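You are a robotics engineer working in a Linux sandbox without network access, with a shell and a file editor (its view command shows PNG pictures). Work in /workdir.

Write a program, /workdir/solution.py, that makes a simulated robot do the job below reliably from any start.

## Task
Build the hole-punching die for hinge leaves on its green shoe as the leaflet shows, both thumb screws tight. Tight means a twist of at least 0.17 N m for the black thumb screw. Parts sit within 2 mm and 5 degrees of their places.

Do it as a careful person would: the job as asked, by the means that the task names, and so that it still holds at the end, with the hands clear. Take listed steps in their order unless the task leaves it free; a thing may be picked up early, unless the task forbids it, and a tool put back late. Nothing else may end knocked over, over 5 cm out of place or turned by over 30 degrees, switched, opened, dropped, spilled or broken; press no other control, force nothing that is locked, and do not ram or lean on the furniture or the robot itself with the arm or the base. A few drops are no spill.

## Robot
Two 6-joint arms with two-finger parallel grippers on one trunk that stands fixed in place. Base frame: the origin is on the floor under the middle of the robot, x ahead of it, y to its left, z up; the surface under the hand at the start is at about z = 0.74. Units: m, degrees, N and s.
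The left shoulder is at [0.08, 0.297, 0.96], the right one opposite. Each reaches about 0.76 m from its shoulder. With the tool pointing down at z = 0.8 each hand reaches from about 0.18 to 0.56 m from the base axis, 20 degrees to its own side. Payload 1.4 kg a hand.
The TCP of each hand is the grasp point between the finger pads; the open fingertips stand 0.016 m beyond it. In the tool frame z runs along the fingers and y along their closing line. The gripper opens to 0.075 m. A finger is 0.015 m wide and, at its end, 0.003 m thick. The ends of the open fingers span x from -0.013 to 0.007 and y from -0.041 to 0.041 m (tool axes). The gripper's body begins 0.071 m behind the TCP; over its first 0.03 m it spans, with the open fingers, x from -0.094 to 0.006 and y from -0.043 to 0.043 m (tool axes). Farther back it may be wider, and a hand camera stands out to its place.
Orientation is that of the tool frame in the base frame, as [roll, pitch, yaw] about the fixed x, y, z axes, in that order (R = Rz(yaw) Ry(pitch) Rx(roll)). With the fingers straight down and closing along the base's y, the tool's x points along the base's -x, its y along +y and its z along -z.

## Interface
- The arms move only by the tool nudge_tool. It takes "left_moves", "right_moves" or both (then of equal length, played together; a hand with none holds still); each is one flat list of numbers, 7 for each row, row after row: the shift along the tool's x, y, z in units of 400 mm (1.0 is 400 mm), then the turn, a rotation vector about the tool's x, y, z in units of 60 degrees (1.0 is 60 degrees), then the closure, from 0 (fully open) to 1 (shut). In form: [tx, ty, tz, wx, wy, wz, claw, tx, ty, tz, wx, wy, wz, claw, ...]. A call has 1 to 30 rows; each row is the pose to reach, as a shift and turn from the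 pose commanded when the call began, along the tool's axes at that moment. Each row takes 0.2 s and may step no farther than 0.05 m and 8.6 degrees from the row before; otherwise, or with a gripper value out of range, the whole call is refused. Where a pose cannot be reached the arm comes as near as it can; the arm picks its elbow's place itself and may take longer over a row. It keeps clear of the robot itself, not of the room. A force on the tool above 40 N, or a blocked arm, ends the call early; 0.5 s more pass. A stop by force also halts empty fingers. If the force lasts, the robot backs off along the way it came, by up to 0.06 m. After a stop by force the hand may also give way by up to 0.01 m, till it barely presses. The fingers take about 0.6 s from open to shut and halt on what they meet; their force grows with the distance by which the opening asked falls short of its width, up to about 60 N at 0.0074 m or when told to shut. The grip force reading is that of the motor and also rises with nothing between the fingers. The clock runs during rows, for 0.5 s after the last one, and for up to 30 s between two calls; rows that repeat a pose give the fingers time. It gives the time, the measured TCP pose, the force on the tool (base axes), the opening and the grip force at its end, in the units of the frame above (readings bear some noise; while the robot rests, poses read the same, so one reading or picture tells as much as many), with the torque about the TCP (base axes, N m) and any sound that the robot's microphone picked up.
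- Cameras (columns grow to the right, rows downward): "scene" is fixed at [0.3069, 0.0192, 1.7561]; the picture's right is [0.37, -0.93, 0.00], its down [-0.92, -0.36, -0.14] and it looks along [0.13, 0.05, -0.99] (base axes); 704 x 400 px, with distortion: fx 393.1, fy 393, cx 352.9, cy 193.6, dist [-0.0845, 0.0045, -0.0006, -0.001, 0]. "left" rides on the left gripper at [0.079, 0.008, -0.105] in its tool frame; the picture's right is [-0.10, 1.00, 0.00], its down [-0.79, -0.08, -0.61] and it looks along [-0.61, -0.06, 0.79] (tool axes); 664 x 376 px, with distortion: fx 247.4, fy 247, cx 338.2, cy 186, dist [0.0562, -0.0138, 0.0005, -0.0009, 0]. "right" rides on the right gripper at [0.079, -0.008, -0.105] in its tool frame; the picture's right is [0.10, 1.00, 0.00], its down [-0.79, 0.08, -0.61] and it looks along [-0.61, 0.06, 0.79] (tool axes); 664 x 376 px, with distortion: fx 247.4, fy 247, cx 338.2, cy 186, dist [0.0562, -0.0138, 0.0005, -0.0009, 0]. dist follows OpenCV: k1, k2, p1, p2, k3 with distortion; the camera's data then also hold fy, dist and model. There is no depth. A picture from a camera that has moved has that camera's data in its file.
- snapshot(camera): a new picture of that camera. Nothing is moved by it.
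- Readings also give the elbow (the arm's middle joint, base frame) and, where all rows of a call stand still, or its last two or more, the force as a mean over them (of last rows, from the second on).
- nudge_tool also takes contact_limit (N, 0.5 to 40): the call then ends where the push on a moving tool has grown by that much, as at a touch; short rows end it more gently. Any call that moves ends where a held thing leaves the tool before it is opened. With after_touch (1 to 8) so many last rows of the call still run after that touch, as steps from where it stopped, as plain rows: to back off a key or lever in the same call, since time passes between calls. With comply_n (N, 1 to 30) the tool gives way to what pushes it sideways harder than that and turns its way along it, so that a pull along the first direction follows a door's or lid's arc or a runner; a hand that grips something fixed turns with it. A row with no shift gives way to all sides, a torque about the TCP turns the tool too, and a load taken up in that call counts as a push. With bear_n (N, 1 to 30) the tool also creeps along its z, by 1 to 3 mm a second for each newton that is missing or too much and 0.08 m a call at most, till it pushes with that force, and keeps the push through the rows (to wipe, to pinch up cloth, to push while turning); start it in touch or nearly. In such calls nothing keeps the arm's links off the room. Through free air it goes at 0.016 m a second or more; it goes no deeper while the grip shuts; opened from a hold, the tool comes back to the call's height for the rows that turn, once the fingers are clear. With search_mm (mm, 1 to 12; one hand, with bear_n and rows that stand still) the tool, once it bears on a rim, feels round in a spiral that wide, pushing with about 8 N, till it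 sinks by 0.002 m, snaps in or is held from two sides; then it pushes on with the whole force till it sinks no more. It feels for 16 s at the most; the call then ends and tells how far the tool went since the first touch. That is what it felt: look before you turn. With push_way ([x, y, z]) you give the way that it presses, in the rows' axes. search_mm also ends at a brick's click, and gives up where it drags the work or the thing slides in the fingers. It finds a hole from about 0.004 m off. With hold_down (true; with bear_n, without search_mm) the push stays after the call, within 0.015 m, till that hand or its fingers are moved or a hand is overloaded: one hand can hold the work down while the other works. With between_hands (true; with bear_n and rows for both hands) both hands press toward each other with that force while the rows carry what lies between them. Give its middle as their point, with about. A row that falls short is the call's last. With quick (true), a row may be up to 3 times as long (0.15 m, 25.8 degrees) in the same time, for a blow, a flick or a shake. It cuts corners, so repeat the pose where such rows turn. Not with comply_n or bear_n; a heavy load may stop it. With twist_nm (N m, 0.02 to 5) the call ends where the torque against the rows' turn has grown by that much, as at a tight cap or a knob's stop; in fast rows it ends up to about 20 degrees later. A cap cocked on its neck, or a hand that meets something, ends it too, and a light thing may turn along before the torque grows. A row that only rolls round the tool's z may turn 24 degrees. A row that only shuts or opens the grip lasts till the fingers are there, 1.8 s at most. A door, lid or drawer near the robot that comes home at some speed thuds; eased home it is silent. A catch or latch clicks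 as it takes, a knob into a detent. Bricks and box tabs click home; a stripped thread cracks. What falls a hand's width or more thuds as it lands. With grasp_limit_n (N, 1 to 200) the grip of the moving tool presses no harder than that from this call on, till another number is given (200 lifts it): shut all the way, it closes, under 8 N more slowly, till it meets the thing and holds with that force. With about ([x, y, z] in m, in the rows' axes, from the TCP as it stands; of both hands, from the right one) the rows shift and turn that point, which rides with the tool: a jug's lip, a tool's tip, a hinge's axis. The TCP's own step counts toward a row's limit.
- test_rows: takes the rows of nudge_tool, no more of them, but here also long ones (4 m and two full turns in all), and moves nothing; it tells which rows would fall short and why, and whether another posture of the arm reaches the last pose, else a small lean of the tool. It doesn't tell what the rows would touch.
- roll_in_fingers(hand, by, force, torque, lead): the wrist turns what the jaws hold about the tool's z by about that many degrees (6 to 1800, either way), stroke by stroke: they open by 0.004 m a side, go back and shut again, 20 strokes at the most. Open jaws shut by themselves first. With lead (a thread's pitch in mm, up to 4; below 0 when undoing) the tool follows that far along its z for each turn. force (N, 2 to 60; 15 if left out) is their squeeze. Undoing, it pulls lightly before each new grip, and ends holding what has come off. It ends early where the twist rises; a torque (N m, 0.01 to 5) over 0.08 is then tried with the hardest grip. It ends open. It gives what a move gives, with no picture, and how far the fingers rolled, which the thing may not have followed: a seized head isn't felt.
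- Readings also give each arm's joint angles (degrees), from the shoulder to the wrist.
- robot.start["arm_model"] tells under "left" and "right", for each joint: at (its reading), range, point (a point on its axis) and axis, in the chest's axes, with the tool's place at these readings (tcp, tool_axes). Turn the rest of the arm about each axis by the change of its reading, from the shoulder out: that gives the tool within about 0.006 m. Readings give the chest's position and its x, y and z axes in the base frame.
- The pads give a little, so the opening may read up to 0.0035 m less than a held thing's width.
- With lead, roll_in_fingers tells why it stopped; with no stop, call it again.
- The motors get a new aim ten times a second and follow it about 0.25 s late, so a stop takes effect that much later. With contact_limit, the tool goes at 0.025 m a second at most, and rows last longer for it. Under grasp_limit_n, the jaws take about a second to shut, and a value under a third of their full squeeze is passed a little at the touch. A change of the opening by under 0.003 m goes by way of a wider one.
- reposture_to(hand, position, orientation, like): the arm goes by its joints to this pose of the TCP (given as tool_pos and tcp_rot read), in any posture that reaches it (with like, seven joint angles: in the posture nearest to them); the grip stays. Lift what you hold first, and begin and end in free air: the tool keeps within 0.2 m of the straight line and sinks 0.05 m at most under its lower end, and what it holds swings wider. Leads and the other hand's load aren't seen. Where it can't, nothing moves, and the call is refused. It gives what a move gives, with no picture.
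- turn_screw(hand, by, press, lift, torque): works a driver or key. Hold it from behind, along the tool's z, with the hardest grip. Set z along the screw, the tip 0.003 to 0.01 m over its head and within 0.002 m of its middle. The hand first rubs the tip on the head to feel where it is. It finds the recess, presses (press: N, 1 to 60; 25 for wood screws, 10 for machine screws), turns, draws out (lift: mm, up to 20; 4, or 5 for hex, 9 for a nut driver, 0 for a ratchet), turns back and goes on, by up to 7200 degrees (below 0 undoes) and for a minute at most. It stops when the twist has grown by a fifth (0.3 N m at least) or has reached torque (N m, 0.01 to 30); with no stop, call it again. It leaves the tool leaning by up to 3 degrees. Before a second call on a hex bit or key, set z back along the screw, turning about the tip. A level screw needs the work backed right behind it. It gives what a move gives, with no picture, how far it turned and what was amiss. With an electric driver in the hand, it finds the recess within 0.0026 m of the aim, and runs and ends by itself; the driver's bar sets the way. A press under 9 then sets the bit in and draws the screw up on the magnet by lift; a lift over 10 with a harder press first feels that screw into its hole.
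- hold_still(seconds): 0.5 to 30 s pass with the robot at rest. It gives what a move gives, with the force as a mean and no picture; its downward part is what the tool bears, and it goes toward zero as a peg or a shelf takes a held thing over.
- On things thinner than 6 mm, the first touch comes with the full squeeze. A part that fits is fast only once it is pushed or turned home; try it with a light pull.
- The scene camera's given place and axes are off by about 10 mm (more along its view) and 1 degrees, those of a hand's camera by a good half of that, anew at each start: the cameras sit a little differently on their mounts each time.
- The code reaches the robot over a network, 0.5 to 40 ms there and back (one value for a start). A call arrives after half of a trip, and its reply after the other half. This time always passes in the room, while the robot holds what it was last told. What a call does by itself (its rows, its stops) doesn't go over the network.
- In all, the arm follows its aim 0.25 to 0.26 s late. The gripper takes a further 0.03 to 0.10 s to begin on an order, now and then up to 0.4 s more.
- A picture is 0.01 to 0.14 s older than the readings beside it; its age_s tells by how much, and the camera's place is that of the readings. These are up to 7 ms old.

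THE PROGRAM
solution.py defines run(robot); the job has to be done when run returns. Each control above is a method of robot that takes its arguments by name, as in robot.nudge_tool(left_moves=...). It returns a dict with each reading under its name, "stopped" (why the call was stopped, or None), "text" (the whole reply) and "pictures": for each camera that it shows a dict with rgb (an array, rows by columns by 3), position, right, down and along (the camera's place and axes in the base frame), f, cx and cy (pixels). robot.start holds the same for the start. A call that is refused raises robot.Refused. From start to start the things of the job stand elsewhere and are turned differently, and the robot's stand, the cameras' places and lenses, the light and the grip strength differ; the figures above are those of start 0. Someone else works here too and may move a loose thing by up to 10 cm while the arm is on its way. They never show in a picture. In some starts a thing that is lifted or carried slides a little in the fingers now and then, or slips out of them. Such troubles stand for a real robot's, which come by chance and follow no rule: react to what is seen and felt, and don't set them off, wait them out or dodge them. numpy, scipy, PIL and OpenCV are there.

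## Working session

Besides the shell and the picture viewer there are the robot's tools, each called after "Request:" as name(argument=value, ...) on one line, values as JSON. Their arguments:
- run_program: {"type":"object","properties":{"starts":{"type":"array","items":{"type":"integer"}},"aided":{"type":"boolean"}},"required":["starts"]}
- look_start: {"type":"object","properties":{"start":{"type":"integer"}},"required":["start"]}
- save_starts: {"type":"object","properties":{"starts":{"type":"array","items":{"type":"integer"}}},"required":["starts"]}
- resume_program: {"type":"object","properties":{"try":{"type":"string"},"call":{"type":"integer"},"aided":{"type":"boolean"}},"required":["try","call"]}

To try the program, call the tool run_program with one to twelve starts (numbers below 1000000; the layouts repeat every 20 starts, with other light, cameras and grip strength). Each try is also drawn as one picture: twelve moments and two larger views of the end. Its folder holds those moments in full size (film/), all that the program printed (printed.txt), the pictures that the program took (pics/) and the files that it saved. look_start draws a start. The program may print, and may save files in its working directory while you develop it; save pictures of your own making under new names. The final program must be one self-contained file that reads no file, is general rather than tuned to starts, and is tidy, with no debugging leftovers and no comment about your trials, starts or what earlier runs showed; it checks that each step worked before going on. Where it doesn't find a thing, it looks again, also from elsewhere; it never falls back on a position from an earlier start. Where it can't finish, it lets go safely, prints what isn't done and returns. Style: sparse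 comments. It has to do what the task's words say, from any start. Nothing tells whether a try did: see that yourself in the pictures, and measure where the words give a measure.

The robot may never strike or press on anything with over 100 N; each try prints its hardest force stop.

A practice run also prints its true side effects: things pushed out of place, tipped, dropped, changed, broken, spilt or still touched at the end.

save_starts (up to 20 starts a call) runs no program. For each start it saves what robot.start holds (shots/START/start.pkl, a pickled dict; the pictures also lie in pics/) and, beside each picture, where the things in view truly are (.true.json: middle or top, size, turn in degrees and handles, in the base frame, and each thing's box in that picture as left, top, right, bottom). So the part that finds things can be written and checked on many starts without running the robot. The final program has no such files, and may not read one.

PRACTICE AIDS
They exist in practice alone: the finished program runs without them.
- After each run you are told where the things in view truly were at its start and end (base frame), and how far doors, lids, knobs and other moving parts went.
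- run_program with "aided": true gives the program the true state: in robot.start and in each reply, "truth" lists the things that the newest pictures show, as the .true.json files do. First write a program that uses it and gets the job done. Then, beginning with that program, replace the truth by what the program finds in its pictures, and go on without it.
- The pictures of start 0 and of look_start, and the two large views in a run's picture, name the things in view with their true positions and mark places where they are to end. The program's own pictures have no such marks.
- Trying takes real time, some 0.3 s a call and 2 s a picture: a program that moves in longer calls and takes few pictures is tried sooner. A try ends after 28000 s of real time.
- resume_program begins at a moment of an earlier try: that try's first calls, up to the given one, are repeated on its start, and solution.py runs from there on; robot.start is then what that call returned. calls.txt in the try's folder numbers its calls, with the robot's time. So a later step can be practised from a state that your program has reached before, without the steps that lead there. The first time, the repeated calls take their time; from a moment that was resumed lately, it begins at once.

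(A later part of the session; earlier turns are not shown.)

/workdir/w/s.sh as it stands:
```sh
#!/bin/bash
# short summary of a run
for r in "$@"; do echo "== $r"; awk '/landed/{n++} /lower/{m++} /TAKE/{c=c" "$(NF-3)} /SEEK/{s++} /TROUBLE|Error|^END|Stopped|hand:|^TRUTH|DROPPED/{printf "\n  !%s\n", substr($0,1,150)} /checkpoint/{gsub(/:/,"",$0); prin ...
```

Request:
run_program(starts=[100,101,102,104,105,107,108,110,111,113,117,119], aided=true)

```text
start 100: the program ran to its end; ended at 1628 s after 904 calls; force stops 1, the hardest at 42 N; side effects: none; picture: runs/032_start100/film.png
truly, at the start (base frame, m): guide pillar middle [0.535, 0.38, 0.794], turned -90.0 degrees; dowel middle [0.535, 0.27, 0.766], turned -90.0 degrees; red die spring middle [0.327, 0.079, 0.763], turned 47.0 degrees; guide pillar middle [0.535, 0.32, 0.794], turned -90.0 degrees; dowel middle [0.535, 0.225, 0.766], turned -90.0 degrees; red die spring middle [0.594, 0.181, 0.763], turned 21.0 degrees; black die plate middle [0.416, -0.271, 0.763], turned -92.0 degrees; gold die bush middle [0.325, 0.253, 0.749], turned 68.0 degrees; hole punch middle [0.37, 0.261, 0.76], turned 102.0 degrees; gold die bush middle [0.606, 0.023, 0.749], turned 16.0 degrees; hole punch middle [0.449, 0.025, 0.76], turned -137.0 degrees; gold die bush middle [0.666, 0.104, 0.749], turned -34.0 degrees; hole punch middle [0.375, 0.056, 0.76], turned 165.0 degrees; silver punch plate middle [0.485, -0.247, 0.763], turned -86.0 degrees; blue top plate middle [0.57, -0.114, 0.754], turned -99.0 degrees; black thumb screw middle [0.338, 0.311, 0.759], turned 18.0 degrees
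truly, at the end (base frame, m): guide pillar middle [0.503, -0.044, 0.791], turned -125.0 degrees; red die spring middle [0.505, 0.097, 0.785], turned 62.0 degrees; guide pillar middle [0.505, 0.097, 0.791], turned -101.0 degrees; black die plate middle [0.505, 0.025, 0.767], turned -91.0 degrees; hole punch middle [0.37, 0.261, 0.76], turned 102.0 degrees; gold die bush middle [0.505, 0.051, 0.771], turned -6.0 degrees; hole punch middle [0.449, 0.025, 0.76], turned -137.0 degrees; hole punch middle [0.375, 0.056, 0.76], turned 165.0 degrees; silver punch plate middle [0.476, 0.023, 0.799], turned -69.0 degrees; blue top plate middle [0.57, -0.114, 0.754], turned -99.0 degrees; black thumb screw middle [0.338, 0.311, 0.759], turned 18.0 degrees; black thumb screw middle [0.36, 0.173, 0.759], turned 74.0 degrees; leaflet middle [0.821, 0.064, 0.873], turned -92.0 degrees

start 101: the program ran to its end; ended at 1483 s after 808 calls; force stops 1, the hardest at 40 N; side effects: none; picture: runs/032_start101/film.png
truly, at the start (base frame, m): guide pillar middle [0.535, 0.43, 0.794], turned -90.0 degrees; dowel middle [0.535, 0.32, 0.766], turned -90.0 degrees; red die spring middle [0.412, -0.059, 0.763], turned -103.0 degrees; guide pillar middle [0.535, 0.37, 0.794], turned -90.0 degrees; dowel middle [0.535, 0.275, 0.766], turned -90.0 degrees; red die spring middle [0.61, 0.448, 0.763], turned 81.0 degrees; black die plate middle [0.413, -0.189, 0.763], turned -90.0 degrees; gold die bush middle [0.45, 0.246, 0.749], turned -152.0 degrees; hole punch middle [0.329, 0.395, 0.76], turned -32.0 degrees; gold die bush middle [0.621, 0.061, 0.749], turned 54.0 degrees; hole punch middle [0.551, 0.04, 0.765], turned -52.0 degrees; gold die bush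 middle [0.313, -0.121, 0.749], turned 12.0 degrees; hole punch middle [0.544, 0.231, 0.745], turned -106.0 degrees; silver punch plate middle [0.506, -0.193, 0.763], turned -82.0 degrees; blue top plate middle [0.346, -0.005, 0.747], turned -80.0 degrees; black thumb screw middle [0.387, 0.159, 0.759], turned 117.0 degrees
truly, at the end (base frame, m): guide pillar middle [0.503, 0.001, 0.791], turned -123.0 degrees; red die spring middle [0.506, 0.147, 0.785], turned -72.0 degrees; guide pillar middle [0.505, 0.147, 0.791], turned -124.0 degrees; dowel middle [0.505, 0.029, 0.763], turned -124.0 degrees; red die spring middle [0.503, 0.001, 0.786], turned 37.0 degrees; black die plate middle [0.504, 0.075, 0.767], turned -90.0 degrees; gold die bush middle [0.505, 0.049, 0.771], turned -138.0 degrees; hole punch middle [0.329, 0.395, 0.76], turned -32.0 degrees; gold die bush middle [0.505, 0.101, 0.771], turned 8.0 degrees; hole punch middle [0.551, 0.04, 0.765], turned -52.0 degrees; gold die bush middle [0.504, 0.075, 0.771], turned 42.0 degrees; silver punch plate middle [0.491, 0.07, 0.829], turned -82.0 degrees; blue top plate middle [0.346, -0.005, 0.747], turned -80.0 degrees; black thumb screw middle [0.708, 0.409, 0.759], turned -135.0 degrees

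start 102: the program ran to its end; ended at 1629 s after 949 calls; force stops 0; side effects: none; picture: runs/032_start102/film.png
truly, at the start (base frame, m): guide pillar middle [0.535, 0.33, 0.794], turned -90.0 degrees; dowel middle [0.535, 0.22, 0.766], turned -90.0 degrees; red die spring middle [0.33, -0.011, 0.763], turned -46.0 degrees; guide pillar middle [0.535, 0.27, 0.794], turned -90.0 degrees; dowel middle [0.535, 0.175, 0.766], turned -90.0 degrees; red die spring middle [0.403, -0.031, 0.763], turned -69.0 degrees; black die plate middle [0.419, -0.283, 0.763], turned -91.0 degrees; gold die bush middle [0.365, -0.104, 0.749], turned 28.0 degrees; hole punch middle [0.3, 0.192, 0.76], turned 68.0 degrees; gold die bush middle [0.398, -0.07, 0.749], turned 90.0 degrees; hole punch middle [0.379, 0.102, 0.76], turned 179.0 degrees; gold die bush middle [0.322, -0.076, 0.749], turned -135.0 degrees; hole punch middle [0.463, 0.123, 0.76], turned -142.0 degrees; silver punch plate middle [0.486, -0.303, 0.763], turned -91.0 degrees; blue top plate middle [0.59, -0.125, 0.752], turned 65.0 degrees; black thumb screw middle [0.344, 0.235, 0.759], turned 117.0 degrees
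truly, at the end (base frame, m): guide pillar middle [0.504, -0.097, 0.791], turned -147.0 degrees; dowel middle [0.505, 0.021, 0.763], turned -124.0 degrees; red die spring middle [0.506, 0.047, 0.785], turned -38.0 degrees; guide pillar middle [0.505, 0.047, 0.791], turned -125.0 degrees; dowel middle [0.505, -0.071, 0.763], turned -101.0 degrees; red die spring middle [0.504, -0.097, 0.785], turned -83.0 degrees; black die plate middle [0.504, -0.026, 0.767], turned -90.0 degrees; gold die bush middle [0.504, -0.026, 0.771], turned 34.0 degrees; gold die bush middle [0.505, 0.001, 0.771], turned 89.0 degrees; gold die bush middle [0.504, -0.052, 0.771], turned -88.0 degrees; silver punch plate middle [0.504, -0.025, 0.813], turned 89.0 degrees; blue top plate middle [0.504, -0.025, 0.825], turned 89.0 degrees; black thumb screw middle [0.505, 0.021, 0.832], turned 77.0 degrees; black thumb screw middle [0.504, -0.071, 0.832], turned -96.0 degrees

start 104: the program ran to its end; ended at 2086 s after 1151 calls; force stops 0; side effects: die screw on the floor; picture: runs/032_start104/film.png
truly, at the start (base frame, m): guide pillar middle [0.585, 0.28, 0.794], turned -90.0 degrees; dowel middle [0.585, 0.17, 0.766], turned -90.0 degrees; red die spring middle [0.372, 0.045, 0.763], turned -43.0 degrees; guide pillar middle [0.585, 0.22, 0.794], turned -90.0 degrees; dowel middle [0.585, 0.125, 0.766], turned -90.0 degrees; red die spring middle [0.33, -0.185, 0.763], turned -7.0 degrees; black die plate middle [0.47, -0.345, 0.763], turned -90.0 degrees; gold die bush middle [0.435, -0.037, 0.749], turned -37.0 degrees; hole punch middle [0.652, 0.049, 0.76], turned 71.0 degrees; gold die bush middle [0.706, -0.126, 0.749], turned -147.0 degrees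; hole punch middle [0.413, 0.227, 0.76], turned 99.0 degrees; gold die bush middle [0.646, -0.152, 0.749], turned 46.0 degrees; hole punch middle [0.491, -0.093, 0.76], turned 46.0 degrees; silver punch plate middle [0.537, -0.349, 0.763], turned -90.0 degrees; blue top plate middle [0.429, -0.153, 0.747], turned 97.0 degrees; black thumb screw middle [0.41, 0.304, 0.759], turned 178.0 degrees
truly, at the end (base frame, m): guide pillar middle [0.555, -0.147, 0.791], turned -124.0 degrees; dowel middle [0.555, -0.121, 0.763], turned -146.0 degrees; red die spring middle [0.555, -0.147, 0.785], turned -76.0 degrees; guide pillar middle [0.554, -0.003, 0.791], turned -124.0 degrees; dowel middle [0.555, -0.029, 0.763], turned -124.0 degrees; red die spring middle [0.554, -0.003, 0.785], turned 15.0 degrees; black die plate middle [0.554, -0.075, 0.767], turned -90.0 degrees; gold die bush middle [0.555, -0.075, 0.771], turned -45.0 degrees; gold die bush middle [0.555, -0.101, 0.771], turned -130.0 degrees; gold die bush middle [0.554, -0.049, 0.771], turned 88.0 degrees; silver punch plate middle [0.554, -0.075, 0.813], turned -89.0 degrees; blue top plate middle [0.554, -0.075, 0.825], turned -89.0 degrees; black thumb screw middle [0.553, -0.029, 0.837], turned 134.0 degrees

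start 105: the program ran to its end; ended at 1481 s after 874 calls; force stops 0; side effects: none; picture: runs/032_start105/film.png
truly, at the start (base frame, m): guide pillar middle [0.435, 0.28, 0.794], turned -90.0 degrees; dowel middle [0.435, 0.17, 0.766], turned -90.0 degrees; red die spring middle [0.499, 0.148, 0.763], turned 155.0 degrees; guide pillar middle [0.435, 0.22, 0.794], turned -90.0 degrees; dowel middle [0.435, 0.125, 0.766], turned -90.0 degrees; red die spring middle [0.209, 0.048, 0.763], turned 14.0 degrees; black die plate middle [0.354, -0.352, 0.763], turned -81.0 degrees; gold die bush middle [0.241, -0.124, 0.749], turned 70.0 degrees; hole punch middle [0.496, 0.208, 0.76], turned 21.0 degrees; gold die bush middle [0.244, -0.034, 0.749], turned -177.0 degrees; hole punch middle [0.297, 0.157, 0.76], turned 59.0 degrees; gold die bush middle [0.453, 0.093, 0.749], turned -48.0 degrees; hole punch middle [0.21, 0.105, 0.76], turned 62.0 degrees; silver punch plate middle [0.448, -0.337, 0.763], turned -87.0 degrees; blue top plate middle [0.292, -0.156, 0.747], turned -81.0 degrees; black thumb screw middle [0.624, 0.248, 0.759], turned 84.0 degrees
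truly, at the end (base frame, m): guide pillar middle [0.405, -0.147, 0.791], turned -142.0 degrees; dowel middle [0.405, -0.121, 0.763], turned -129.0 degrees; red die spring middle [0.405, -0.002, 0.785], turned 129.0 degrees; guide pillar middle [0.405, -0.003, 0.791], turned -124.0 degrees; dowel middle [0.405, -0.029, 0.763], turned -103.0 degrees; red die spring middle [0.405, -0.147, 0.785], turned 56.0 degrees; black die plate middle [0.405, -0.075, 0.767], turned 90.0 degrees; gold die bush middle [0.404, -0.049, 0.771], turned 115.0 degrees; gold die bush middle [0.405, -0.075, 0.771], turned 159.0 degrees; gold die bush middle [0.405, -0.101, 0.771], turned -40.0 degrees; silver punch plate middle [0.405, -0.075, 0.813], turned 90.0 degrees; blue top plate middle [0.405, -0.075, 0.825], turned -90.0 degrees; black thumb screw middle [0.405, -0.121, 0.832], turned 9.0 degrees; black thumb screw middle [0.406, -0.029, 0.832], turned -77.0 degrees; door leaf middle [0.6, 0.65, 0.798], turned 90.0 degrees

start 107: the program ran to its end; ended at 1761 s after 1029 calls; force stops 0; side effects: none; picture: runs/032_start107/film.png
truly, at the start (base frame, m): guide pillar middle [0.485, 0.38, 0.794], turned -90.0 degrees; dowel middle [0.485, 0.27, 0.766], turned -90.0 degrees; red die spring middle [0.331, -0.075, 0.763], turned 151.0 degrees; guide pillar middle [0.485, 0.32, 0.794], turned -90.0 degrees; dowel middle [0.485, 0.225, 0.766], turned -90.0 degrees; red die spring middle [0.558, 0.074, 0.763], turned -164.0 degrees; black die plate middle [0.37, -0.245, 0.763], turned -90.0 degrees; gold die bush middle [0.269, -0.271, 0.749], turned -157.0 degrees; hole punch middle [0.256, 0.305, 0.76], turned -60.0 degrees; gold die bush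 middle [0.279, 0.129, 0.749], turned 82.0 degrees; hole punch middle [0.323, 0.141, 0.76], turned 178.0 degrees; gold die bush middle [0.393, 0.083, 0.749], turned -36.0 degrees; hole punch middle [0.319, -0.023, 0.76], turned 173.0 degrees; silver punch plate middle [0.442, -0.243, 0.763], turned -100.0 degrees; blue top plate middle [0.579, -0.141, 0.752], turned -81.0 degrees; black thumb screw middle [0.502, 0.108, 0.764], turned -140.0 degrees
truly, at the end (base frame, m): guide pillar middle [0.455, -0.047, 0.791], turned -147.0 degrees; dowel middle [0.455, -0.021, 0.763], turned -130.0 degrees; red die spring middle [0.455, 0.097, 0.785], turned 171.0 degrees; guide pillar middle [0.455, 0.097, 0.791], turned -125.0 degrees; dowel middle [0.455, 0.071, 0.763], turned -142.0 degrees; red die spring middle [0.455, -0.048, 0.785], turned -170.0 degrees; black die plate middle [0.454, 0.025, 0.767], turned -90.0 degrees; gold die bush middle [0.454, -0.002, 0.771], turned -72.0 degrees; gold die bush middle [0.454, 0.024, 0.771], turned 44.0 degrees; gold die bush middle [0.455, 0.05, 0.771], turned -128.0 degrees; silver punch plate middle [0.455, 0.025, 0.813], turned -91.0 degrees; blue top plate middle [0.455, 0.025, 0.825], turned -91.0 degrees; black thumb screw middle [0.455, -0.021, 0.832], turned 145.0 degrees; black thumb screw middle [0.456, 0.071, 0.832], turned -6.0 degrees

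start 108: the program ran to its end; ended at 1512 s after 902 calls; force stops 0; side effects: none; picture: runs/032_start108/film.png
truly, at the start (base frame, m): guide pillar middle [0.535, 0.28, 0.794], turned -90.0 degrees; dowel middle [0.535, 0.17, 0.766], turned -90.0 degrees; red die spring middle [0.318, 0.278, 0.763], turned 143.0 degrees; guide pillar middle [0.535, 0.22, 0.794], turned -90.0 degrees; dowel middle [0.535, 0.125, 0.766], turned -90.0 degrees; red die spring middle [0.598, -0.044, 0.763], turned -108.0 degrees; black die plate middle [0.421, -0.334, 0.763], turned -93.0 degrees; gold die bush middle [0.416, -0.167, 0.749], turned 76.0 degrees; hole punch middle [0.393, 0.009, 0.76], turned -176.0 degrees; gold die bush middle [0.367, -0.092, 0.749], turned 62.0 degrees; hole punch middle [0.425, -0.062, 0.76], turned 52.0 degrees; gold die bush middle [0.59, -0.179, 0.749], turned 137.0 degrees; hole punch middle [0.636, 0.078, 0.76], turned 154.0 degrees; silver punch plate middle [0.491, -0.353, 0.763], turned -89.0 degrees; blue top plate middle [0.574, -0.32, 0.765], turned 74.0 degrees; black thumb screw middle [0.3, 0.135, 0.759], turned 7.0 degrees
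truly, at the end (base frame, m): guide pillar middle [0.504, -0.147, 0.791], turned -125.0 degrees; dowel middle [0.505, -0.029, 0.763], turned -122.0 degrees; red die spring middle [0.505, -0.003, 0.785], turned 108.0 degrees; guide pillar middle [0.506, -0.003, 0.791], turned -122.0 degrees; dowel middle [0.505, -0.121, 0.763], turned -119.0 degrees; red die spring middle [0.504, -0.147, 0.785], turned -108.0 degrees; black die plate middle [0.504, -0.076, 0.767], turned 90.0 degrees; gold die bush middle [0.504, -0.076, 0.771], turned 86.0 degrees; gold die bush middle [0.504, -0.05, 0.771], turned 108.0 degrees; gold die bush middle [0.505, -0.102, 0.771], turned -158.0 degrees; silver punch plate middle [0.505, -0.075, 0.813], turned 89.0 degrees; blue top plate middle [0.505, -0.075, 0.825], turned 89.0 degrees; black thumb screw middle [0.506, -0.029, 0.832], turned -23.0 degrees; black thumb screw middle [0.504, -0.121, 0.832], turned 84.0 degrees

start 110: the program ran to its end; ended at 1683 s after 982 calls; force stops 0; side effects: none; picture: runs/032_start110/film.png
truly, at the start (base frame, m): guide pillar middle [0.535, 0.28, 0.794], turned -90.0 degrees; dowel middle [0.535, 0.17, 0.766], turned -90.0 degrees; red die spring middle [0.572, 0.173, 0.763], turned 124.0 degrees; guide pillar middle [0.535, 0.22, 0.794], turned -90.0 degrees; dowel middle [0.535, 0.125, 0.766], turned -90.0 degrees; red die spring middle [0.624, 0.053, 0.763], turned 158.0 degrees; black die plate middle [0.416, -0.345, 0.763], turned -89.0 degrees; gold die bush middle [0.281, -0.212, 0.749], turned -157.0 degrees; hole punch middle [0.367, 0.024, 0.76], turned 139.0 degrees; gold die bush middle [0.334, -0.299, 0.749], turned 57.0 degrees; hole punch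 middle [0.596, 0.113, 0.76], turned -179.0 degrees; gold die bush middle [0.385, -0.096, 0.749], turned -116.0 degrees; hole punch middle [0.672, 0.154, 0.76], turned 144.0 degrees; silver punch plate middle [0.5, -0.34, 0.763], turned -92.0 degrees; blue top plate middle [0.333, -0.199, 0.747], turned -87.0 degrees; black thumb screw middle [0.362, -0.017, 0.759], turned -33.0 degrees
truly, at the end (base frame, m): guide pillar middle [0.504, -0.147, 0.791], turned -147.0 degrees; dowel middle [0.505, -0.121, 0.763], turned -124.0 degrees; red die spring middle [0.506, -0.002, 0.785], turned 99.0 degrees; guide pillar middle [0.505, -0.003, 0.791], turned -125.0 degrees; dowel middle [0.505, -0.029, 0.763], turned -98.0 degrees; red die spring middle [0.504, -0.147, 0.785], turned 147.0 degrees; black die plate middle [0.505, -0.076, 0.767], turned 89.0 degrees; gold die bush middle [0.505, -0.05, 0.771], turned -22.0 degrees; gold die bush middle [0.504, -0.102, 0.771], turned -148.0 degrees; gold die bush middle [0.505, -0.076, 0.771], turned -120.0 degrees; silver punch plate middle [0.504, -0.075, 0.813], turned 89.0 degrees; blue top plate middle [0.505, -0.075, 0.825], turned -91.0 degrees; black thumb screw middle [0.503, -0.121, 0.832], turned -76.0 degrees; black thumb screw middle [0.505, -0.029, 0.832], turned 149.0 degrees

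start 111: the program ran to its end; ended at 1473 s after 862 calls; force stops 0; side effects: none; picture: runs/032_start111/film.png
truly, at the start (base frame, m): guide pillar middle [0.485, 0.23, 0.794], turned -90.0 degrees; dowel middle [0.485, 0.12, 0.766], turned -90.0 degrees; red die spring middle [0.291, -0.092, 0.763], turned -96.0 degrees; guide pillar middle [0.485, 0.17, 0.794], turned -90.0 degrees; dowel middle [0.485, 0.075, 0.766], turned -90.0 degrees; red die spring middle [0.553, -0.115, 0.763], turned -178.0 degrees; black die plate middle [0.376, -0.404, 0.763], turned -86.0 degrees; gold die bush middle [0.257, -0.308, 0.749], turned -71.0 degrees; hole punch middle [0.343, 0.004, 0.76], turned -117.0 degrees; gold die bush middle [0.389, 0.034, 0.749], turned 39.0 degrees; hole punch middle [0.409, 0.293, 0.76], turned -75.0 degrees; gold die bush middle [0.266, -0.194, 0.749], turned 46.0 degrees; hole punch middle [0.282, -0.13, 0.76], turned 151.0 degrees; silver punch plate middle [0.445, -0.395, 0.763], turned -90.0 degrees; blue top plate middle [0.574, -0.406, 0.76], turned 9.0 degrees; black thumb screw middle [0.313, 0.15, 0.759], turned -30.0 degrees
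truly, at the end (base frame, m): guide pillar middle [0.455, -0.053, 0.791], turned -125.0 degrees; dowel middle [0.455, -0.171, 0.763], turned -124.0 degrees; red die spring middle [0.455, -0.053, 0.785], turned -102.0 degrees; guide pillar middle [0.454, -0.197, 0.791], turned -125.0 degrees; dowel middle [0.455, -0.079, 0.763], turned -101.0 degrees; red die spring middle [0.454, -0.197, 0.785], turned 175.0 degrees; black die plate middle [0.454, -0.126, 0.767], turned 90.0 degrees; gold die bush middle [0.454, -0.1, 0.771], turned 30.0 degrees; gold die bush middle [0.454, -0.152, 0.771], turned 42.0 degrees; gold die bush middle [0.454, -0.126, 0.771], turned 40.0 degrees; silver punch plate middle [0.454, -0.125, 0.813], turned 89.0 degrees; blue top plate middle [0.454, -0.125, 0.825], turned 89.0 degrees; black thumb screw middle [0.455, -0.079, 0.832], turned -83.0 degrees; black thumb screw middle [0.454, -0.171, 0.832], turned -48.0 degrees

start 113: the program ran to its end; ended at 1530 s after 886 calls; force stops 0; side effects: none; picture: runs/032_start113/film.png
truly, at the start (base frame, m): guide pillar middle [0.435, 0.38, 0.794], turned -90.0 degrees; dowel middle [0.435, 0.27, 0.766], turned -90.0 degrees; red die spring middle [0.299, 0.13, 0.763], turned -79.0 degrees; guide pillar middle [0.435, 0.32, 0.794], turned -90.0 degrees; dowel middle [0.435, 0.225, 0.766], turned -90.0 degrees; red die spring middle [0.513, 0.145, 0.763], turned -136.0 degrees; black die plate middle [0.317, -0.246, 0.763], turned -88.0 degrees; gold die bush middle [0.61, 0.201, 0.749], turned -109.0 degrees; hole punch middle [0.465, 0.298, 0.76], turned 100.0 degrees; gold die bush middle [0.465, -0.124, 0.749], turned -48.0 degrees; hole punch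 middle [0.226, 0.144, 0.76], turned 29.0 degrees; gold die bush middle [0.235, -0.21, 0.749], turned -113.0 degrees; hole punch middle [0.348, 0.177, 0.76], turned 112.0 degrees; silver punch plate middle [0.451, -0.251, 0.763], turned -87.0 degrees; blue top plate middle [0.284, -0.064, 0.75], turned 42.0 degrees; black thumb screw middle [0.258, 0.184, 0.759], turned -103.0 degrees
truly, at the end (base frame, m): guide pillar middle [0.404, -0.047, 0.791], turned -147.0 degrees; dowel middle [0.405, -0.021, 0.763], turned -96.0 degrees; red die spring middle [0.406, 0.098, 0.785], turned -78.0 degrees; guide pillar middle [0.406, 0.098, 0.791], turned -124.0 degrees; dowel middle [0.405, 0.071, 0.763], turned -121.0 degrees; red die spring middle [0.404, -0.047, 0.785], turned -161.0 degrees; black die plate middle [0.405, 0.025, 0.767], turned -90.0 degrees; gold die bush middle [0.405, -0.001, 0.771], turned -129.0 degrees; gold die bush middle [0.405, 0.025, 0.771], turned 40.0 degrees; gold die bush middle [0.405, 0.05, 0.771], turned -16.0 degrees; silver punch plate middle [0.405, 0.026, 0.813], turned -91.0 degrees; blue top plate middle [0.405, 0.026, 0.825], turned 89.0 degrees; black thumb screw middle [0.406, 0.072, 0.832], turned -135.0 degrees; black thumb screw middle [0.404, -0.02, 0.832], turned -129.0 degrees

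start 117: the program ran to its end; ended at 1880 s after 1137 calls; force stops 0; side effects: none; picture: runs/032_start117/film.png
truly, at the start (base frame, m): guide pillar middle [0.535, 0.43, 0.794], turned -90.0 degrees; dowel middle [0.535, 0.32, 0.766], turned -90.0 degrees; red die spring middle [0.363, 0.091, 0.763], turned -158.0 degrees; guide pillar middle [0.535, 0.37, 0.794], turned -90.0 degrees; dowel middle [0.535, 0.275, 0.766], turned -90.0 degrees; red die spring middle [0.364, 0.272, 0.763], turned -26.0 degrees; black die plate middle [0.44, -0.169, 0.763], turned -91.0 degrees; gold die bush middle [0.351, 0.035, 0.749], turned -174.0 degrees; hole punch middle [0.634, 0.251, 0.76], turned 140.0 degrees; gold die bush middle [0.428, 0.008, 0.749], turned 1.0 degrees; hole punch middle [0.738, 0.294, 0.76], turned 108.0 degrees; gold die bush middle [0.335, -0.16, 0.749], turned -176.0 degrees; hole punch middle [0.632, 0.363, 0.76], turned 151.0 degrees; silver punch plate middle [0.514, -0.186, 0.763], turned -90.0 degrees; blue top plate middle [0.628, -0.183, 0.753], turned 87.0 degrees; black thumb screw middle [0.37, 0.178, 0.759], turned 10.0 degrees
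truly, at the end (base frame, m): guide pillar middle [0.505, 0.003, 0.791], turned -146.0 degrees; dowel middle [0.505, 0.029, 0.763], turned -125.0 degrees; red die spring middle [0.506, 0.147, 0.785], turned -148.0 degrees; guide pillar middle [0.505, 0.147, 0.791], turned -125.0 degrees; dowel middle [0.505, 0.121, 0.763], turned -107.0 degrees; red die spring middle [0.505, 0.003, 0.785], turned -57.0 degrees; black die plate middle [0.504, 0.075, 0.767], turned -90.0 degrees; gold die bush middle [0.505, 0.074, 0.771], turned -161.0 degrees; gold die bush middle [0.504, 0.101, 0.771], turned -38.0 degrees; gold die bush middle [0.504, 0.049, 0.771], turned -164.0 degrees; silver punch plate middle [0.505, 0.075, 0.813], turned -91.0 degrees; blue top plate middle [0.505, 0.075, 0.825], turned 89.0 degrees; black thumb screw middle [0.505, 0.029, 0.832], turned 88.0 degrees; black thumb screw middle [0.506, 0.121, 0.832], turned -139.0 degrees

start 119: the program ran to its end; ended at 2558 s after 1418 calls; force stops 0; side effects: none; picture: runs/032_start119/film.png
truly, at the start (base frame, m): guide pillar middle [0.485, 0.43, 0.794], turned -90.0 degrees; dowel middle [0.485, 0.32, 0.766], turned -90.0 degrees; red die spring middle [0.344, 0.365, 0.763], turned 84.0 degrees; guide pillar middle [0.485, 0.37, 0.794], turned -90.0 degrees; dowel middle [0.485, 0.275, 0.766], turned -90.0 degrees; red die spring middle [0.556, 0.148, 0.763], turned 4.0 degrees; black die plate middle [0.378, -0.2, 0.763], turned -85.0 degrees; gold die bush middle [0.539, 0.201, 0.749], turned 148.0 degrees; hole punch middle [0.415, 0.245, 0.76], turned 25.0 degrees; hole punch middle [0.584, 0.311, 0.76], turned -59.0 degrees; gold die bush middle [0.519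, -0.044, 0.749], turned 91.0 degrees; hole punch middle [0.29, 0.103, 0.76], turned 79.0 degrees; silver punch plate middle [0.45, -0.191, 0.763], turned -89.0 degrees; blue top plate middle [0.566, -0.184, 0.766], turned 87.0 degrees; black thumb screw middle [0.283, 0.244, 0.759], turned -170.0 degrees; black thumb screw middle [0.293, 0.19, 0.759], turned 94.0 degrees
truly, at the end (base frame, m): guide pillar middle [0.455, 0.147, 0.791], turned -123.0 degrees; red die spring middle [0.455, 0.147, 0.785], turned 43.0 degrees; guide pillar middle [0.438, 0.019, 0.797], turned -122.0 degrees; red die spring middle [0.443, 0.014, 0.787], turned -4.0 degrees; black die plate middle [0.455, 0.076, 0.767], turned -90.0 degrees; hole punch middle [0.584, 0.311, 0.76], turned -59.0 degrees; gold die bush middle [0.455, 0.102, 0.771], turned 87.0 degrees; silver punch plate middle [0.4, 0.089, 0.786], turned -66.0 degrees; blue top plate middle [0.295, -0.054, 0.747], turned 45.0 degrees; black thumb screw middle [0.283, 0.244, 0.759], turned -170.0 degrees; black thumb screw middle [0.293, 0.19, 0.759], turned 94.0 degrees
```

```bash
cd /workdir; w/s.sh 032_start{100,101,102,104,105,107,108,110,111,113,117,119} | cut -c1-420
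```

```text
== 032_start100
survey[L0 G0] dowel[L2 G2 0.96] dowel[L3 G1 1.83] dieP[L4 G1 8.62] 
  ! 205 TROUBLE  the bush is not where it should be
bush[L2 G1 2.91 4.22 S1] bush[L2 G2 4.84] bush[L3 G1 5.12] pillar[L2 G1 0.65] pillar[L2 G1 2.05] spring[L1 G1 0.81] spring[L5 G2 2.03] 
  ! 698 TROUBLE  the punch plate does not go in
  ! 870 TROUBLE  a pose is out of reach
  ! 879 TROUBLE  stopped in row 11 (right hand): the arm was blocked; the commanded pose is now the measured one
  !1045 TROUBLE  a pose is out of reach
  !1049 TROUBLE  stopped in row 14 (right hand): the force on the tool passed its limit at 42 N (the readings are from after the stop); the commanded pos
  !1054 TROUBLE  stopped in row 7 (right hand): the held thing left the tool; the commanded pose is now the measured one
  !1054 TROUBLE  the punch plate is not where it should be
punchP[L28 G6 5.50 6.25 8.32] 
  !1152 DROPPED IN? pillar [ 0.499 -0.047  0.743] lean 2.2 0.31
  !1523 TROUBLE  the punch plate is not where it should be
  !1624 TROUBLE Refu it found no way there; nothing moved
  !1626 TROUBLE  the arm fell short
  !1626 TROUBLE Refu it found no way there; nothing moved
  !1626 TROUBLE Refu it found no way there; nothing moved
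  !1626 TROUBLE Refu it found no way there; nothing moved
  !1626 TROUBLE Refu it found no way there; nothing moved
  !1626 TROUBLE Refu it found no way there; nothing moved
  !1626 TROUBLE Refu it found no way there; nothing moved
  !1626 TROUBLE Refu it found no way there; nothing moved
  !Stopped: it found no way there; nothing moved. Not done: the pillar at -72 mm, the spring at -72 mm, the punch plate at 0 mm, the punch at 0 mm, the p
  !The left hand: it found no way there; nothing moved.
  !The right hand: it found no way there; nothing moved.
  !TRUTH pi(-2,3,0,t6) sp(0,0,0) pi(0,0,0) diP(0,0,0) pu(-135,210,-46) bu(0,0,0) pu(-56,0,-46) pu(-130,5,-46) puP(-29,-2,-14,t15) toP(65,-139,-72,t2) sc(
  !END t=1626 cpu=92 real=2252 mem=264
== 032_start101
survey[L0 G0 S2] dowel[L4 G2 0.80] dowel[L3 G3 1.20] dieP[L2 G1 10.79] bush[L2 G2 3.52] bush[L2 G3 4.84 2.81] bush[L3 G1 5.59] pillar[L1 G2 0.51] pillar[L4 G2 1.22] spring[L1 G1 1.09] spring[L1 G3 1.84] 
  ! 753 TROUBLE  the punch plate does not go in
  ! 791 TROUBLE  a pose is out of reach
  ! 801 TROUBLE  stopped in row 18 (right hand): the force on the tool passed its limit at 40 N (the readings are from after the stop); the commanded pos
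  ! 801 TROUBLE  the punch plate is not where it should be
  !1011 TROUBLE  the punch plate is not where it should be
  !1077 TROUBLE  the punch plate is not where it should be
  !1182 TROUBLE  the punch plate is not where it should be
  !1473 TROUBLE  it is not to be seen
  !Stopped: it is not to be seen. Not done: the punch plate at 0 mm, the punch at 0 mm, the punch at 26 mm, the punch at -26 mm, the top plate at 0 mm, t
  !TRUTH sp(1,0,0) pi(0,0,0) diP(-1,0,0) pu(-176,294,-46) bu(0,0,0) bu(-1,0,0) puP(-14,-5,16,t12) toP(-159,-80,-79) sc(203,288,-74)
  !END t=1483 cpu=72 real=1980 mem=230
== 032_start102
survey[L0 G0] dowel[L5 G3 1.07] dowel[L2 G4 2.46] dieP[L3 G1 6.57] bush[L2 G1 3.01] bush[L2 G1 3.90] bush[L3 G1 3.23] pillar[L1 G1 0.77] pillar[L3 G2 2.47] spring[L1 G1 0.82] spring[L1 G1 0.81] punchP[L4 G1 4.52] punch[L1 G2 1.23 4.65] punch[L1 G1 4.66] punch[L2 G1 5.22] topP[L4 G3 4.35] screw[L1 G1 2.28] screw[L2 G1 3.53] screw[L0 G2] screw[L0 G1] ring[L0 G2] 
  !TRUTH pi(-1,0,0) sp(1,0,0) pi(0,0,0) sp(-1,0,0) diP(-1,-1,0) puP(-1,0,0) toP(-1,0,-1) sc(0,0,-1) sc(-1,0,-1)
  !END t=1629 cpu=50 real=2819 mem=217
== 032_start104
survey[L0 G0 S5] dowel[L4 G1 3.23] dowel[L2 G1 6.69] dieP[L2 G1 6.67] bush[L1 G2 3.37] bush[L3 G3 4.38] bush[L1 G1 7.70] pillar[L2 G1 2.72] pillar[L2 G1 6.30] spring[L1 G1 1.87] spring[L1 G2 0.95] 
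  ! 606 TROUBLE  the hand has met something
punchP[L12 G2 5.33] punch[L2 G2 4.29] punch[L1 G2 6.99] punch[L3 G3 9.55] topP[L7 G2 4.86] 
  !1032 TROUBLE  stopped in row 12 (right hand): the held thing left the tool; the commanded pose is now the measured one
  !1032 TROUBLE  the screw is not where it should be
  !1059 DROPPED IN? screw [ 0.561 -0.051  0.814] lean 0.8 0.21
  !1112 TROUBLE  stopped in row 8 (left hand): the held thing left the tool; the commanded pose is now the measured one
  !1112 TROUBLE  the screw is not where it should be
screw[L3 G4 3.40 5.29 6.14 S2] 
  !1210 TROUBLE  it cannot be reached
  !1240 TROUBLE  it cannot be reached
  !1258 TROUBLE  there is no place for the screw as it is held
  !1537 TROUBLE  it is not to be seen
  !1818 TROUBLE  it is not to be seen
  !2078 TROUBLE  it is not to be seen
  !Stopped: it is not to be seen. Not done: the screw at -46 mm, tightening the screw at 46 mm, centring the plates.
  !TRUTH pi(0,0,0) do(0,0,0,t2) sp(0,0,0) pi(-1,0,0,t2) do(0,0,0) sp(-1,0,0) diP(-1,0,0) bu(0,0,0) bu(0,0,0) bu(-1,0,0) puP(-1,0,0) toP(-1,0,-1) sc(-2,0,
  !END t=2086 cpu=111 real=2706 mem=289
== 032_start105
survey[L0 G0] dowel[L3 G1 0.95] dowel[L4 G1 2.18] dieP[L1 G1 2.97] bush[L1 G2 2.34] bush[L1 G1 2.48] bush[L3 G1 5.99] pillar[L5 G1 0.53] pillar[L3 G1 2.59] spring[L1 G1 0.78] spring[L1 G1 1.84] punchP[L1 G2 2.15] punch[L1 G1 4.41] punch[L2 G2 4.39] punch[L1 G1 5.69] topP[L3 G1 1.52] screw[L1 G1 2.08] screw[L2 G2 3.47] screw[L0 G1] screw[L0 G1] ring[L0 G1] 
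  !TRUTH pi(0,0,0) sp(0,1,0) pi(0,0,0) sp(0,0,0) diP(0,0,0) puP(0,0,0) toP(0,0,-1) sc(0,0,-1) sc(1,0,-1) do(195,725,36)
  !END t=1481 cpu=45 real=2613 mem=225
== 032_start107
survey[L0 G0 S1] dowel[L1 G1 0.78] dowel[L2 G1 1.16] dieP[L3 G1 5.90] bush[L2 G1 2.60] bush[L1 G1 2.71] bush[L1 G1 2.92] pillar[L1 G1 0.50] pillar[L2 G1 1.44] spring[L1 G1 0.90] spring[L2 G1 1.53] punchP[L4 G1 4.10] punch[L2 G1 4.20] punch[L2 G1 4.21] 
  ! 675 TROUBLE  the hand finds no way to put the punch down
punch[L2 G2 4.10 4.89] topP[L8 G4 28.67 2.19] screw[L2 G1 1.87] screw[L1 G2 2.68] screw[L0 G4] screw[L0 G3] ring[L0 G4] 
  !TRUTH pi(0,0,0) do(0,0,0,t2) sp(0,0,0) pi(0,0,0) do(0,0,0) sp(0,-1,0) diP(-1,0,0) bu(-1,-1,0) pu(0,0,0) bu(-1,-1,0) pu(0,0,0) bu(0,-1,0) puP(0,0,0) to
  !END t=1761 cpu=59 real=2921 mem=235
== 032_start108
survey[L0 G0] dowel[L4 G3 1.59] dowel[L6 G1 3.61] dieP[L2 G1 4.79] bush[L2 G1 3.05] bush[L1 G1 3.53] bush[L2 G1 3.86] pillar[L2 G1 1.22] pillar[L2 G1 3.61] spring[L1 G1 1.26] spring[L1 G3 2.38] punchP[L1 G1 4.18] punch[L1 G1 4.03] punch[L2 G2 4.12] punch[L2 G3 6.28] topP[L2 G3 4.35] screw[L5 G1 2.67] screw[L2 G1 4.67] screw[L0 G1] screw[L0 G3] ring[L0 G1] 
  !TRUTH pi(-1,0,0) sp(0,0,0) diP(-1,-1,0) puP(0,0,0) toP(0,0,-1) sc(1,0,-1) sc(-1,0,-1)
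  !END t=1512 cpu=43 real=2800 mem=216
== 032_start110
survey[L0 G0 S2] dowel[L2 G1 1.59] dowel[L7 G1 3.58] dieP[L1 G1 5.93] bush[L1 G1 2.91] 
  ! 273 TROUBLE  the arm fell short
  ! 283 TROUBLE  the arm fell short
bush[L1 G3 3.85 4.21 5.79] bush[L1 G1 4.09] pillar[L2 G1 1.22] pillar[L7 G1 3.71] spring[L1 G2 1.25] 
  ! 521 TROUBLE  the spring is not where it should be
spring[L2 G2 3.80 4.09 S1] punchP[L8 G1 4.55] punch[L1 G3 1.68 4.17] punch[L3 G1 5.36] punch[L3 G2 6.17] topP[L1 G1 3.83] screw[L1 G1 2.59] screw[L1 G2 2.16] screw[L0 G1] screw[L0 G1] ring[L0 G1] 
  !TRUTH pi(-1,0,0,t2) pi(0,0,0) sp(-1,0,0) diP(0,-1,0) puP(-1,0,0) toP(0,0,-1) sc(-2,0,-1) sc(0,0,-1)
  !END t=1683 cpu=54 real=2796 mem=220
== 032_start111
survey[L0 G0] dowel[L2 G2 1.93] dowel[L1 G2 2.89] dieP[L4 G2 3.00] bush[L3 G1 2.46] bush[L2 G1 2.61] bush[L1 G1 3.59] pillar[L2 G1 1.49] pillar[L1 G1 4.00] spring[L1 G2 0.55] spring[L1 G2 0.81] punchP[L1 G1 2.14] punch[L1 G1 3.36] punch[L1 G1 3.34] punch[L2 G1 6.48] topP[L3 G1 2.06] screw[L4 G2 2.87] screw[L1 G3 3.44] screw[L0 G2] screw[L0 G1] ring[L0 G1] 
  !TRUTH sp(0,0,0) pi(-1,0,0) sp(-1,0,0) diP(-1,-1,0) bu(-1,-1,0) puP(-1,0,0) toP(-1,0,-1) sc(0,0,-1) sc(-1,0,-1)
  !END t=1474 cpu=43 real=2538 mem=218
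== 032_start113
survey[L0 G0] dowel[L2 G1 0.84] dowel[L4 G1 1.07] dieP[L2 G1 3.60] bush[L2 G3 2.77] 
  ! 251 TROUBLE  the arm fell short
  ! 263 TROUBLE  the arm fell short
bush[L4 G4 3.77 4.65 4.60] bush[L1 G1 4.26] pillar[L1 G1 0.42] pillar[L2 G1 1.01] spring[L1 G1 0.55] spring[L1 G1 1.05] punchP[L2 G2 3.14] punch[L1 G1 3.48] punch[L2 G1 4.04] punch[L1 G1 4.00] topP[L3 G1 2.09] screw[L4 G1 1.88] screw[L2 G4 2.79] screw[L0 G1] screw[L0 G2] ring[L0 G1] 
  !TRUTH pi(-1,0,0) sp(1,1,0) pi(1,1,0) sp(-1,0,0) diP(0,0,0) bu(0,0,0) bu(0,0,0) bu(0,-1,0) puP(0,1,0) toP(0,1,-1) sc(1,1,-1) sc(-1,1,-1)
  !END t=1530 cpu=46 real=2733 mem=225
== 032_start117
survey[L0 G0 S3] dowel[L2 G1 0.79] dowel[L2 G1 1.21] 
  ! 190 TROUBLE  stopped in row 6 (right hand): the held thing left the tool; the commanded pose is now the measured one
  ! 190 TROUBLE  the die plate is not where it should be
dieP[L2 G2 12.60 14.48 S1] bush[L2 G2 2.94] bush[L2 G1 2.93] bush[L1 G1 4.50] pillar[L2 G1 0.51] pillar[L3 G3 1.21] spring[L1 G1 0.74] spring[L1 G1 1.26] punchP[L2 G1 7.52] punch[L1 G1 4.83] punch[L2 G2 5.22] punch[L1 G3 7.95] topP[L2 G2 34.92 5.59] 
  ! 852 TROUBLE  stopped in row 8 (left hand): the held thing left the tool; the commanded pose is now the measured one
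  ! 852 TROUBLE  the screw is not where it should be
screw[L3 G3 2.13 2.94 S1] 
  !1094 TROUBLE  the screw does not go in
screw[L22 G2 6.24] screw[L0 G3] screw[L0 G4] ring[L0 G5] 
  !TRUTH sp(1,0,0) pi(0,0,0) diP(-1,0,0) puP(0,0,0) toP(0,0,-1) sc(0,0,-1) sc(1,0,-1)
  !END t=1880 cpu=61 real=3278 mem=233
== 032_start119
survey[L0 G0 S16] dowel[L2 G2 0.73] dowel[L2 G2 0.80] dieP[L14 G1 7.76] bush[L3 G3 2.77] bush[L3 G1 4.36] bush[L4 G3 11.95 3.51 S1] pillar[L2 G1 0.42] pillar[L2 G2 0.79] spring[L2 G1 0.53] spring[L1 G1 0.80] 
  !1024 TROUBLE  a pose is out of reach
  !1277 TROUBLE  the punch plate does not go in
  !1317 TROUBLE  a pose is out of reach
  !1321 TROUBLE  stopped in row 11 (right hand): the arm was blocked; the commanded pose is now the measured one
  !1327 TROUBLE  stopped in row 9 (right hand): the arm was blocked; the commanded pose is now the measured one
  !1332 TROUBLE  stopped in row 11 (right hand): the arm was blocked; the commanded pose is now the measured one
  !1332 TROUBLE  the punch plate is not where it should be
punchP[L24 G3 5.20 5.81] 
  !1430 DROPPED IN? pillar [ 0.443 -0.004  0.745] lean 0.3 0.27
  !1877 TROUBLE  the arm fell short
  !1877 TROUBLE  it is not to be seen
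  !2206 TROUBLE  stopped in row 17 (right hand): the arm was blocked (arm near the robot's body); the commanded pose is now the measured one
  !2211 TROUBLE  the arm fell short
  !2214 TROUBLE  the arm fell short
  !2218 TROUBLE  the pillar is not where it should be
  !2549 TROUBLE  the arm fell short
  !2549 TROUBLE  it is not to be seen
  !Stopped: it is not to be seen. Not done: the pillar at -72 mm, the spring at -72 mm, the punch plate at 0 mm, the punch at 0 mm, the punch at 26 mm, t
  !TRUTH pi(0,0,0) sp(0,0,0) pi(-17,16,6,t36) sp(-12,11,2,t36) diP(0,1,0) bu(-1,1,0) pu(-40,144,-46) bu(-1,1,0) pu(129,210,-46) bu(0,1,0) puP(-55,14,-27,
  !END t=2558 cpu=153 real=3112 mem=289
```

```bash
cd /workdir; python w/pl.py 032; cat w/pl.py; cat w/tr.py; cat w/tru.py; cat w/v.py
```

```text
032_start100 
  die:  L Lp1(t1)s0(t1)=0 L=-2 Lp9(t1) PUSH(t1)=15
  pun:  L L L L Lp2(t0)s1(t1)=1 Lp2(t0)s0(t0)=1 Lp2(t0)s1(t0)=1 Lp2(t0)s1(t0)=1 Lp2(t0)s1(t0)=1 Lp2(t0)s1(t0)=1 Lp2(t0)s1(t1)=1 Lp9(t6)s9(t6)s11(t7)=11 Lp2(t1)s1(t1)=1 L L Lp2(t1)s1(t1)=1
  pun:  L L Lp2(t1)s1(t1)=2 L Lp2(t1)s1(t1)=1 Lp2(t1)s1(t1)=1 Lp2(t0)s9(t6)s12(t7) PUSH(t8)=12
  pun:  Lp2(t0)s1(t1)=1 L L L Lp6(t4)s9(t8)s12(t9)=12
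  pun: 
032_start101 
  die:  Lp2(t1)s4(t0) PUSH(t0)=13 Lp1(t1)s5(t4)s10(t4) PUSH(t1)=19
  pun:  L=-1 Lp1(t0)s-0(t1)=0 L L L L L L L L=1 L Lp1(t0)s-1(t0)=-0 L=-0 L=-0 L Lp2(t0)s1(t0)=-0 Lp1(t1)s7(t6)s12(t9)=12
  pun: 
032_start102 
  die:  Lp1(t1)s2(t0)=3 L Lp1(t1)s4(t1) PUSH(t1)=19
  pun:  L=0 L Lp1(t0)s3(t3)=3 Lp1(t0)s10(t2) PUSH(t1)=28
  top:  L L=-2 L Lp7(t1) PUSH(t1)=19
032_start104 
  die:  Lp1(t1)s0(t1)=0 Lp10(t1) PUSH(t1)=19
  pun:  L Lp2(t0)s0(t1)=-0 Lp1(t0)s-0(t1)=-0 Lp1(t0)s-0(t0)=-0 L=-0 Lp7(t5)s7(t6)s8(t6)=7 Lp1(t1)s0(t1)=0 Lp1(t0)s0(t1)=0 L L Lp1(t0)s0(t1)=0 Lp7(t5)s16(t7) PUSH(t1)=29
  top:  L L Lp1(t0)s3(t1)=4 Lp1(t1)s2(t1)=2 Lp2(t1)s2(t1)=3 Lp2(t1)s2(t1)=1 Lp2(t1)s4(t1) PUSH(t1)=21
032_start105 
  die:  Lp7(t0) PUSH(t0)=19
  pun:  Lp15(t1) PUSH(t1)=29
  top:  Lp1(t1)s1(t1)=1 Lp1(t1)s1(t1)=1 Lp6(t0) PUSH(t0)=19
032_start107 
  die:  L Lp-0(t1)s-1(t1)=0 Lp10(t1) PUSH(t1)=19
  pun:  L Lp1(t1)s0(t1)=-0 Lp0(t1)s-0(t1)=-0 Lp23(t2) PUSH(t1)=29
  top: 
  top:  Lp1(t1)s0(t1)=0 Lp0(t1)s-0(t1)=0 Lp1(t1)s-0(t1)=0 Lp1(t1)s0(t1)=0 Lp1(t1)s0(t1)=0 Lp1(t1)s-0(t1)=0 Lp1(t1)s0(t1)=0 Lp10(t0) PUSH(t0)=19
032_start108 
  die:  Lp-2(t0)s-2(t0)=0 Lp11(t2) PUSH(t0)=19
  pun:  Lp1(t0)s11(t1) PUSH(t0)=29
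  top:  L Lp8(t0) PUSH(t0)=19
032_start110 
  die:  Lp13(t1) PUSH(t1)=19
  pun:  Lp1(t0)s2(t2)=3 L Lp1(t0)s1(t0)=1 Lp6(t4)s6(t5)s7(t5)=7 L L Lp2(t0)s0(t0)=1 Lp1(t0)s10(t2) PUSH(t0)=30
  top:  Lp9(t1) PUSH(t1)=20
032_start111 
  die:  L Lp2(t2)s2(t2)=2 Lp2(t1)s1(t1)=1 Lp10(t1) PUSH(t1)=18
  pun:  Lp16(t1) PUSH(t0)=29
  top:  L L Lp6(t1) PUSH(t1)=18
032_start113 
  die:  L Lp6(t1) PUSH(t1)=19
  pun:  L Lp17(t1) PUSH(t0)=29
  top:  L Lp1(t1)s1(t1)=1 Lp9(t0) PUSH(t0)=19
032_start117 
  die: 
  die:  Lp-0(t0)s0(t0)=1 Lp8(t0) PUSH(t0)=19
  pun:  Lp1(t0)s0(t1)=-0 Lp1(t1)s16(t2) PUSH(t0)=29
  top: 
  top:  Lp0(t1)s1(t1)=0 Lp7(t0) PUSH(t0)=19
032_start119 
  die:  Lp1(t1)s0(t1)=-0 Lp1(t1)s0(t0)=0 L Lp1(t0)s0(t0)=0 Lp1(t1)s0(t0)=0 Lp1(t1)s0(t0)=0 Lp1(t1)s-0(t0)=0 Lp1(t1)s0(t1)=0 Lp2(t1)s2(t1)=2 Lp1(t1)s1(t1)=1 Lp1(t1)s1(t1)=1 Lp1(t1)s0(t1)=0 Lp1(t1)s0(t1)=-0 Lp4(t4)s4(t4)s9(t4) PUSH(t1)=19
  top: 
  pun:  L Lp1(t1)s1(t1)=-0 Lp1(t1)s-0(t1)=-0 Lp1(t1)s2(t3)=3 Lp7(t5)s7(t5)s8(t7)=9
  pun:  L L L L Lp1(t1)s1(t1)=0 Lp6(t5)s6(t5)s7(t6)=7 Lp7(t5)s7(t6)s7(t6)=7 Lp6(t5)s6(t6)s7(t6)=7 Lp6(t5)s10(t8)s11(t9)=12 Lp7(t5)s7(t6)s9(t7)=9 Lp1(t1)s0(t1)=-0 Lp1(t1)s0(t1)=-0 L L Lp0(t1)s-0(t1)=-0 Lp1(t1)s0(t1)=-0 L Lp8(t6)s8(t7)s11(t8)=11 Lp14(t10)s14(t10)s14(t10)=14
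import sys,glob,pickle,re; import numpy as np
for f in sorted(glob.glob('runs/%s*/out.txt'%sys.argv[1])):
    run=f.split('/')[1]; log=pickle.load(open(f'runs/{run}/log.pkl','rb'))
    T=[(r['t'],r['truth']) for n,k,r in log if r.get('truth') and n=='nudge_tool']
    kind=None; prev=None; s=''
    for l in open(f):
        m=re.match(r'\s*(\d+) TAKE (\w+ plate|\w+)',l)
        if m: 
            kind=m[2]
            if 'plate' in kind: s+='\n  '+kind[:3]+': '
        if not kind or 'plate' not in kind: continue
        m=re.match(r'\s*(\d+)\s+(landed|pressed|swayed|pushed|seen) \[(.*?)\] (\S+)',l)
        if m:
            t=int(m[1]); tt=min(T,key=lambda x:abs(x[0]-t))[1]; p=[x for x in tt if kind in x['name']]
            tilt=p[0]['tilt'] if p else -1
            if m[2]=='landed': s+=' L'
            elif m[2]=='pushed': s+=' PUSH(t%d)'%tilt
            elif m[2]=='seen': s+='=%.0f'%float(m[4])
            else: s+='%s%.0f(t%d)'%(m[2][0],float(m[4]),tilt)
    print(run,s)
# python w/tr.py RUN t0 t1 : calls with readings
import sys,pickle; sys.path.insert(0,'/workdir/lib')
import numpy as np
log=pickle.load(open(f'/workdir/runs/{sys.argv[1]}/log.pkl','rb')); a,b=map(float,sys.argv[2:4])
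for n,k,r in log:
    if 't' in r and a<=r['t']<=b and n!='snapshot':
        s='left' if 'left_moves' in k or k.get('hand')=='left' else 'right'
        rows=np.array(k.get(s+'_moves',[])).reshape(-1,7)
        print('%.1f'%r['t'],n,s[0],len(rows),(rows[-1,:3]*400).round(0) if len(rows) else '',r[s+'_tool_pos'],r[s+'_tcp_rot'],r[s+'_wrist_force'],r[s+'_grip_width'],r['stopped'] or '', r['text'][:200].split('\n')[0] if len(sys.argv)>4 else '')
# python w/tru.py RUN t0 t1 [names]: truth changes
import sys,pickle; import numpy as np
log=pickle.load(open(f'/workdir/runs/{sys.argv[1]}/log.pkl','rb')); a,b=map(float,sys.argv[2:4]); names=sys.argv[4:]
last=None
for n,k,r in log:
    if 't' in r and a<=r['t']<=b and r.get('truth'):
        s=' '.join('%s%s t%s y%s'%(t['name'].split()[-2][:3]+t['name'].split()[-1][:3] if ' ' in t['name'] else t['name'],np.round(np.array(t['centre'])*1000).astype(int).tolist(),t['tilt'],t['yaw']) for t in r['truth'] if not names or any(x in t['name'] for x in names))
        if s!=last: print('%.1f'%r['t'],n[:5],s)
        last=s
# python w/v.py RUN list | RUN i,j,k [y z | kind] [half] [scale]
import sys; sys.path.insert(0,'/workdir/lib')
from dbg import *
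V=kept(sys.argv[1])
if sys.argv[2]=='list': print([v.tag for v in V]); sys.exit()
idx=[]
for s in sys.argv[2].split(','):
    if s[0]=='t':
        a,b=map(float,s[1:].split('-')); idx+=[i for i,v in enumerate(V) if a<=float(v.tag.split('t')[-1])<=b]
    else: idx.append(int(s))
opt=dict(a.split('=') for a in sys.argv[3:]); half=int(opt.get('h',60)); s=int(opt.get('s',3)); ims=[]
for i in idx:
    v=V[i]; shoe=[b for b in v.bodies if b[0]=='shoe'][0]
    if 'y' in opt: at=shoe[1]+shoe[2]@[0,float(opt['y'])*MM,float(opt.get('z',10))*MM]
    elif 'at' in opt: at=np.array(eval(opt['at']))
    elif 'tcp' in opt: at=v.tool[0]+v.tool[1]@[0,0,float(opt['tcp'])*MM]
    else: at=None
    ims.append(show(v,s if at is not None else int(opt.get('s',1)),at,(half,int(opt.get('hv',half))),opt.get('d','1')=='1',float(opt.get('g',1))))
grid(ims,int(opt.get('n',4 if at is not None else 2)))
```

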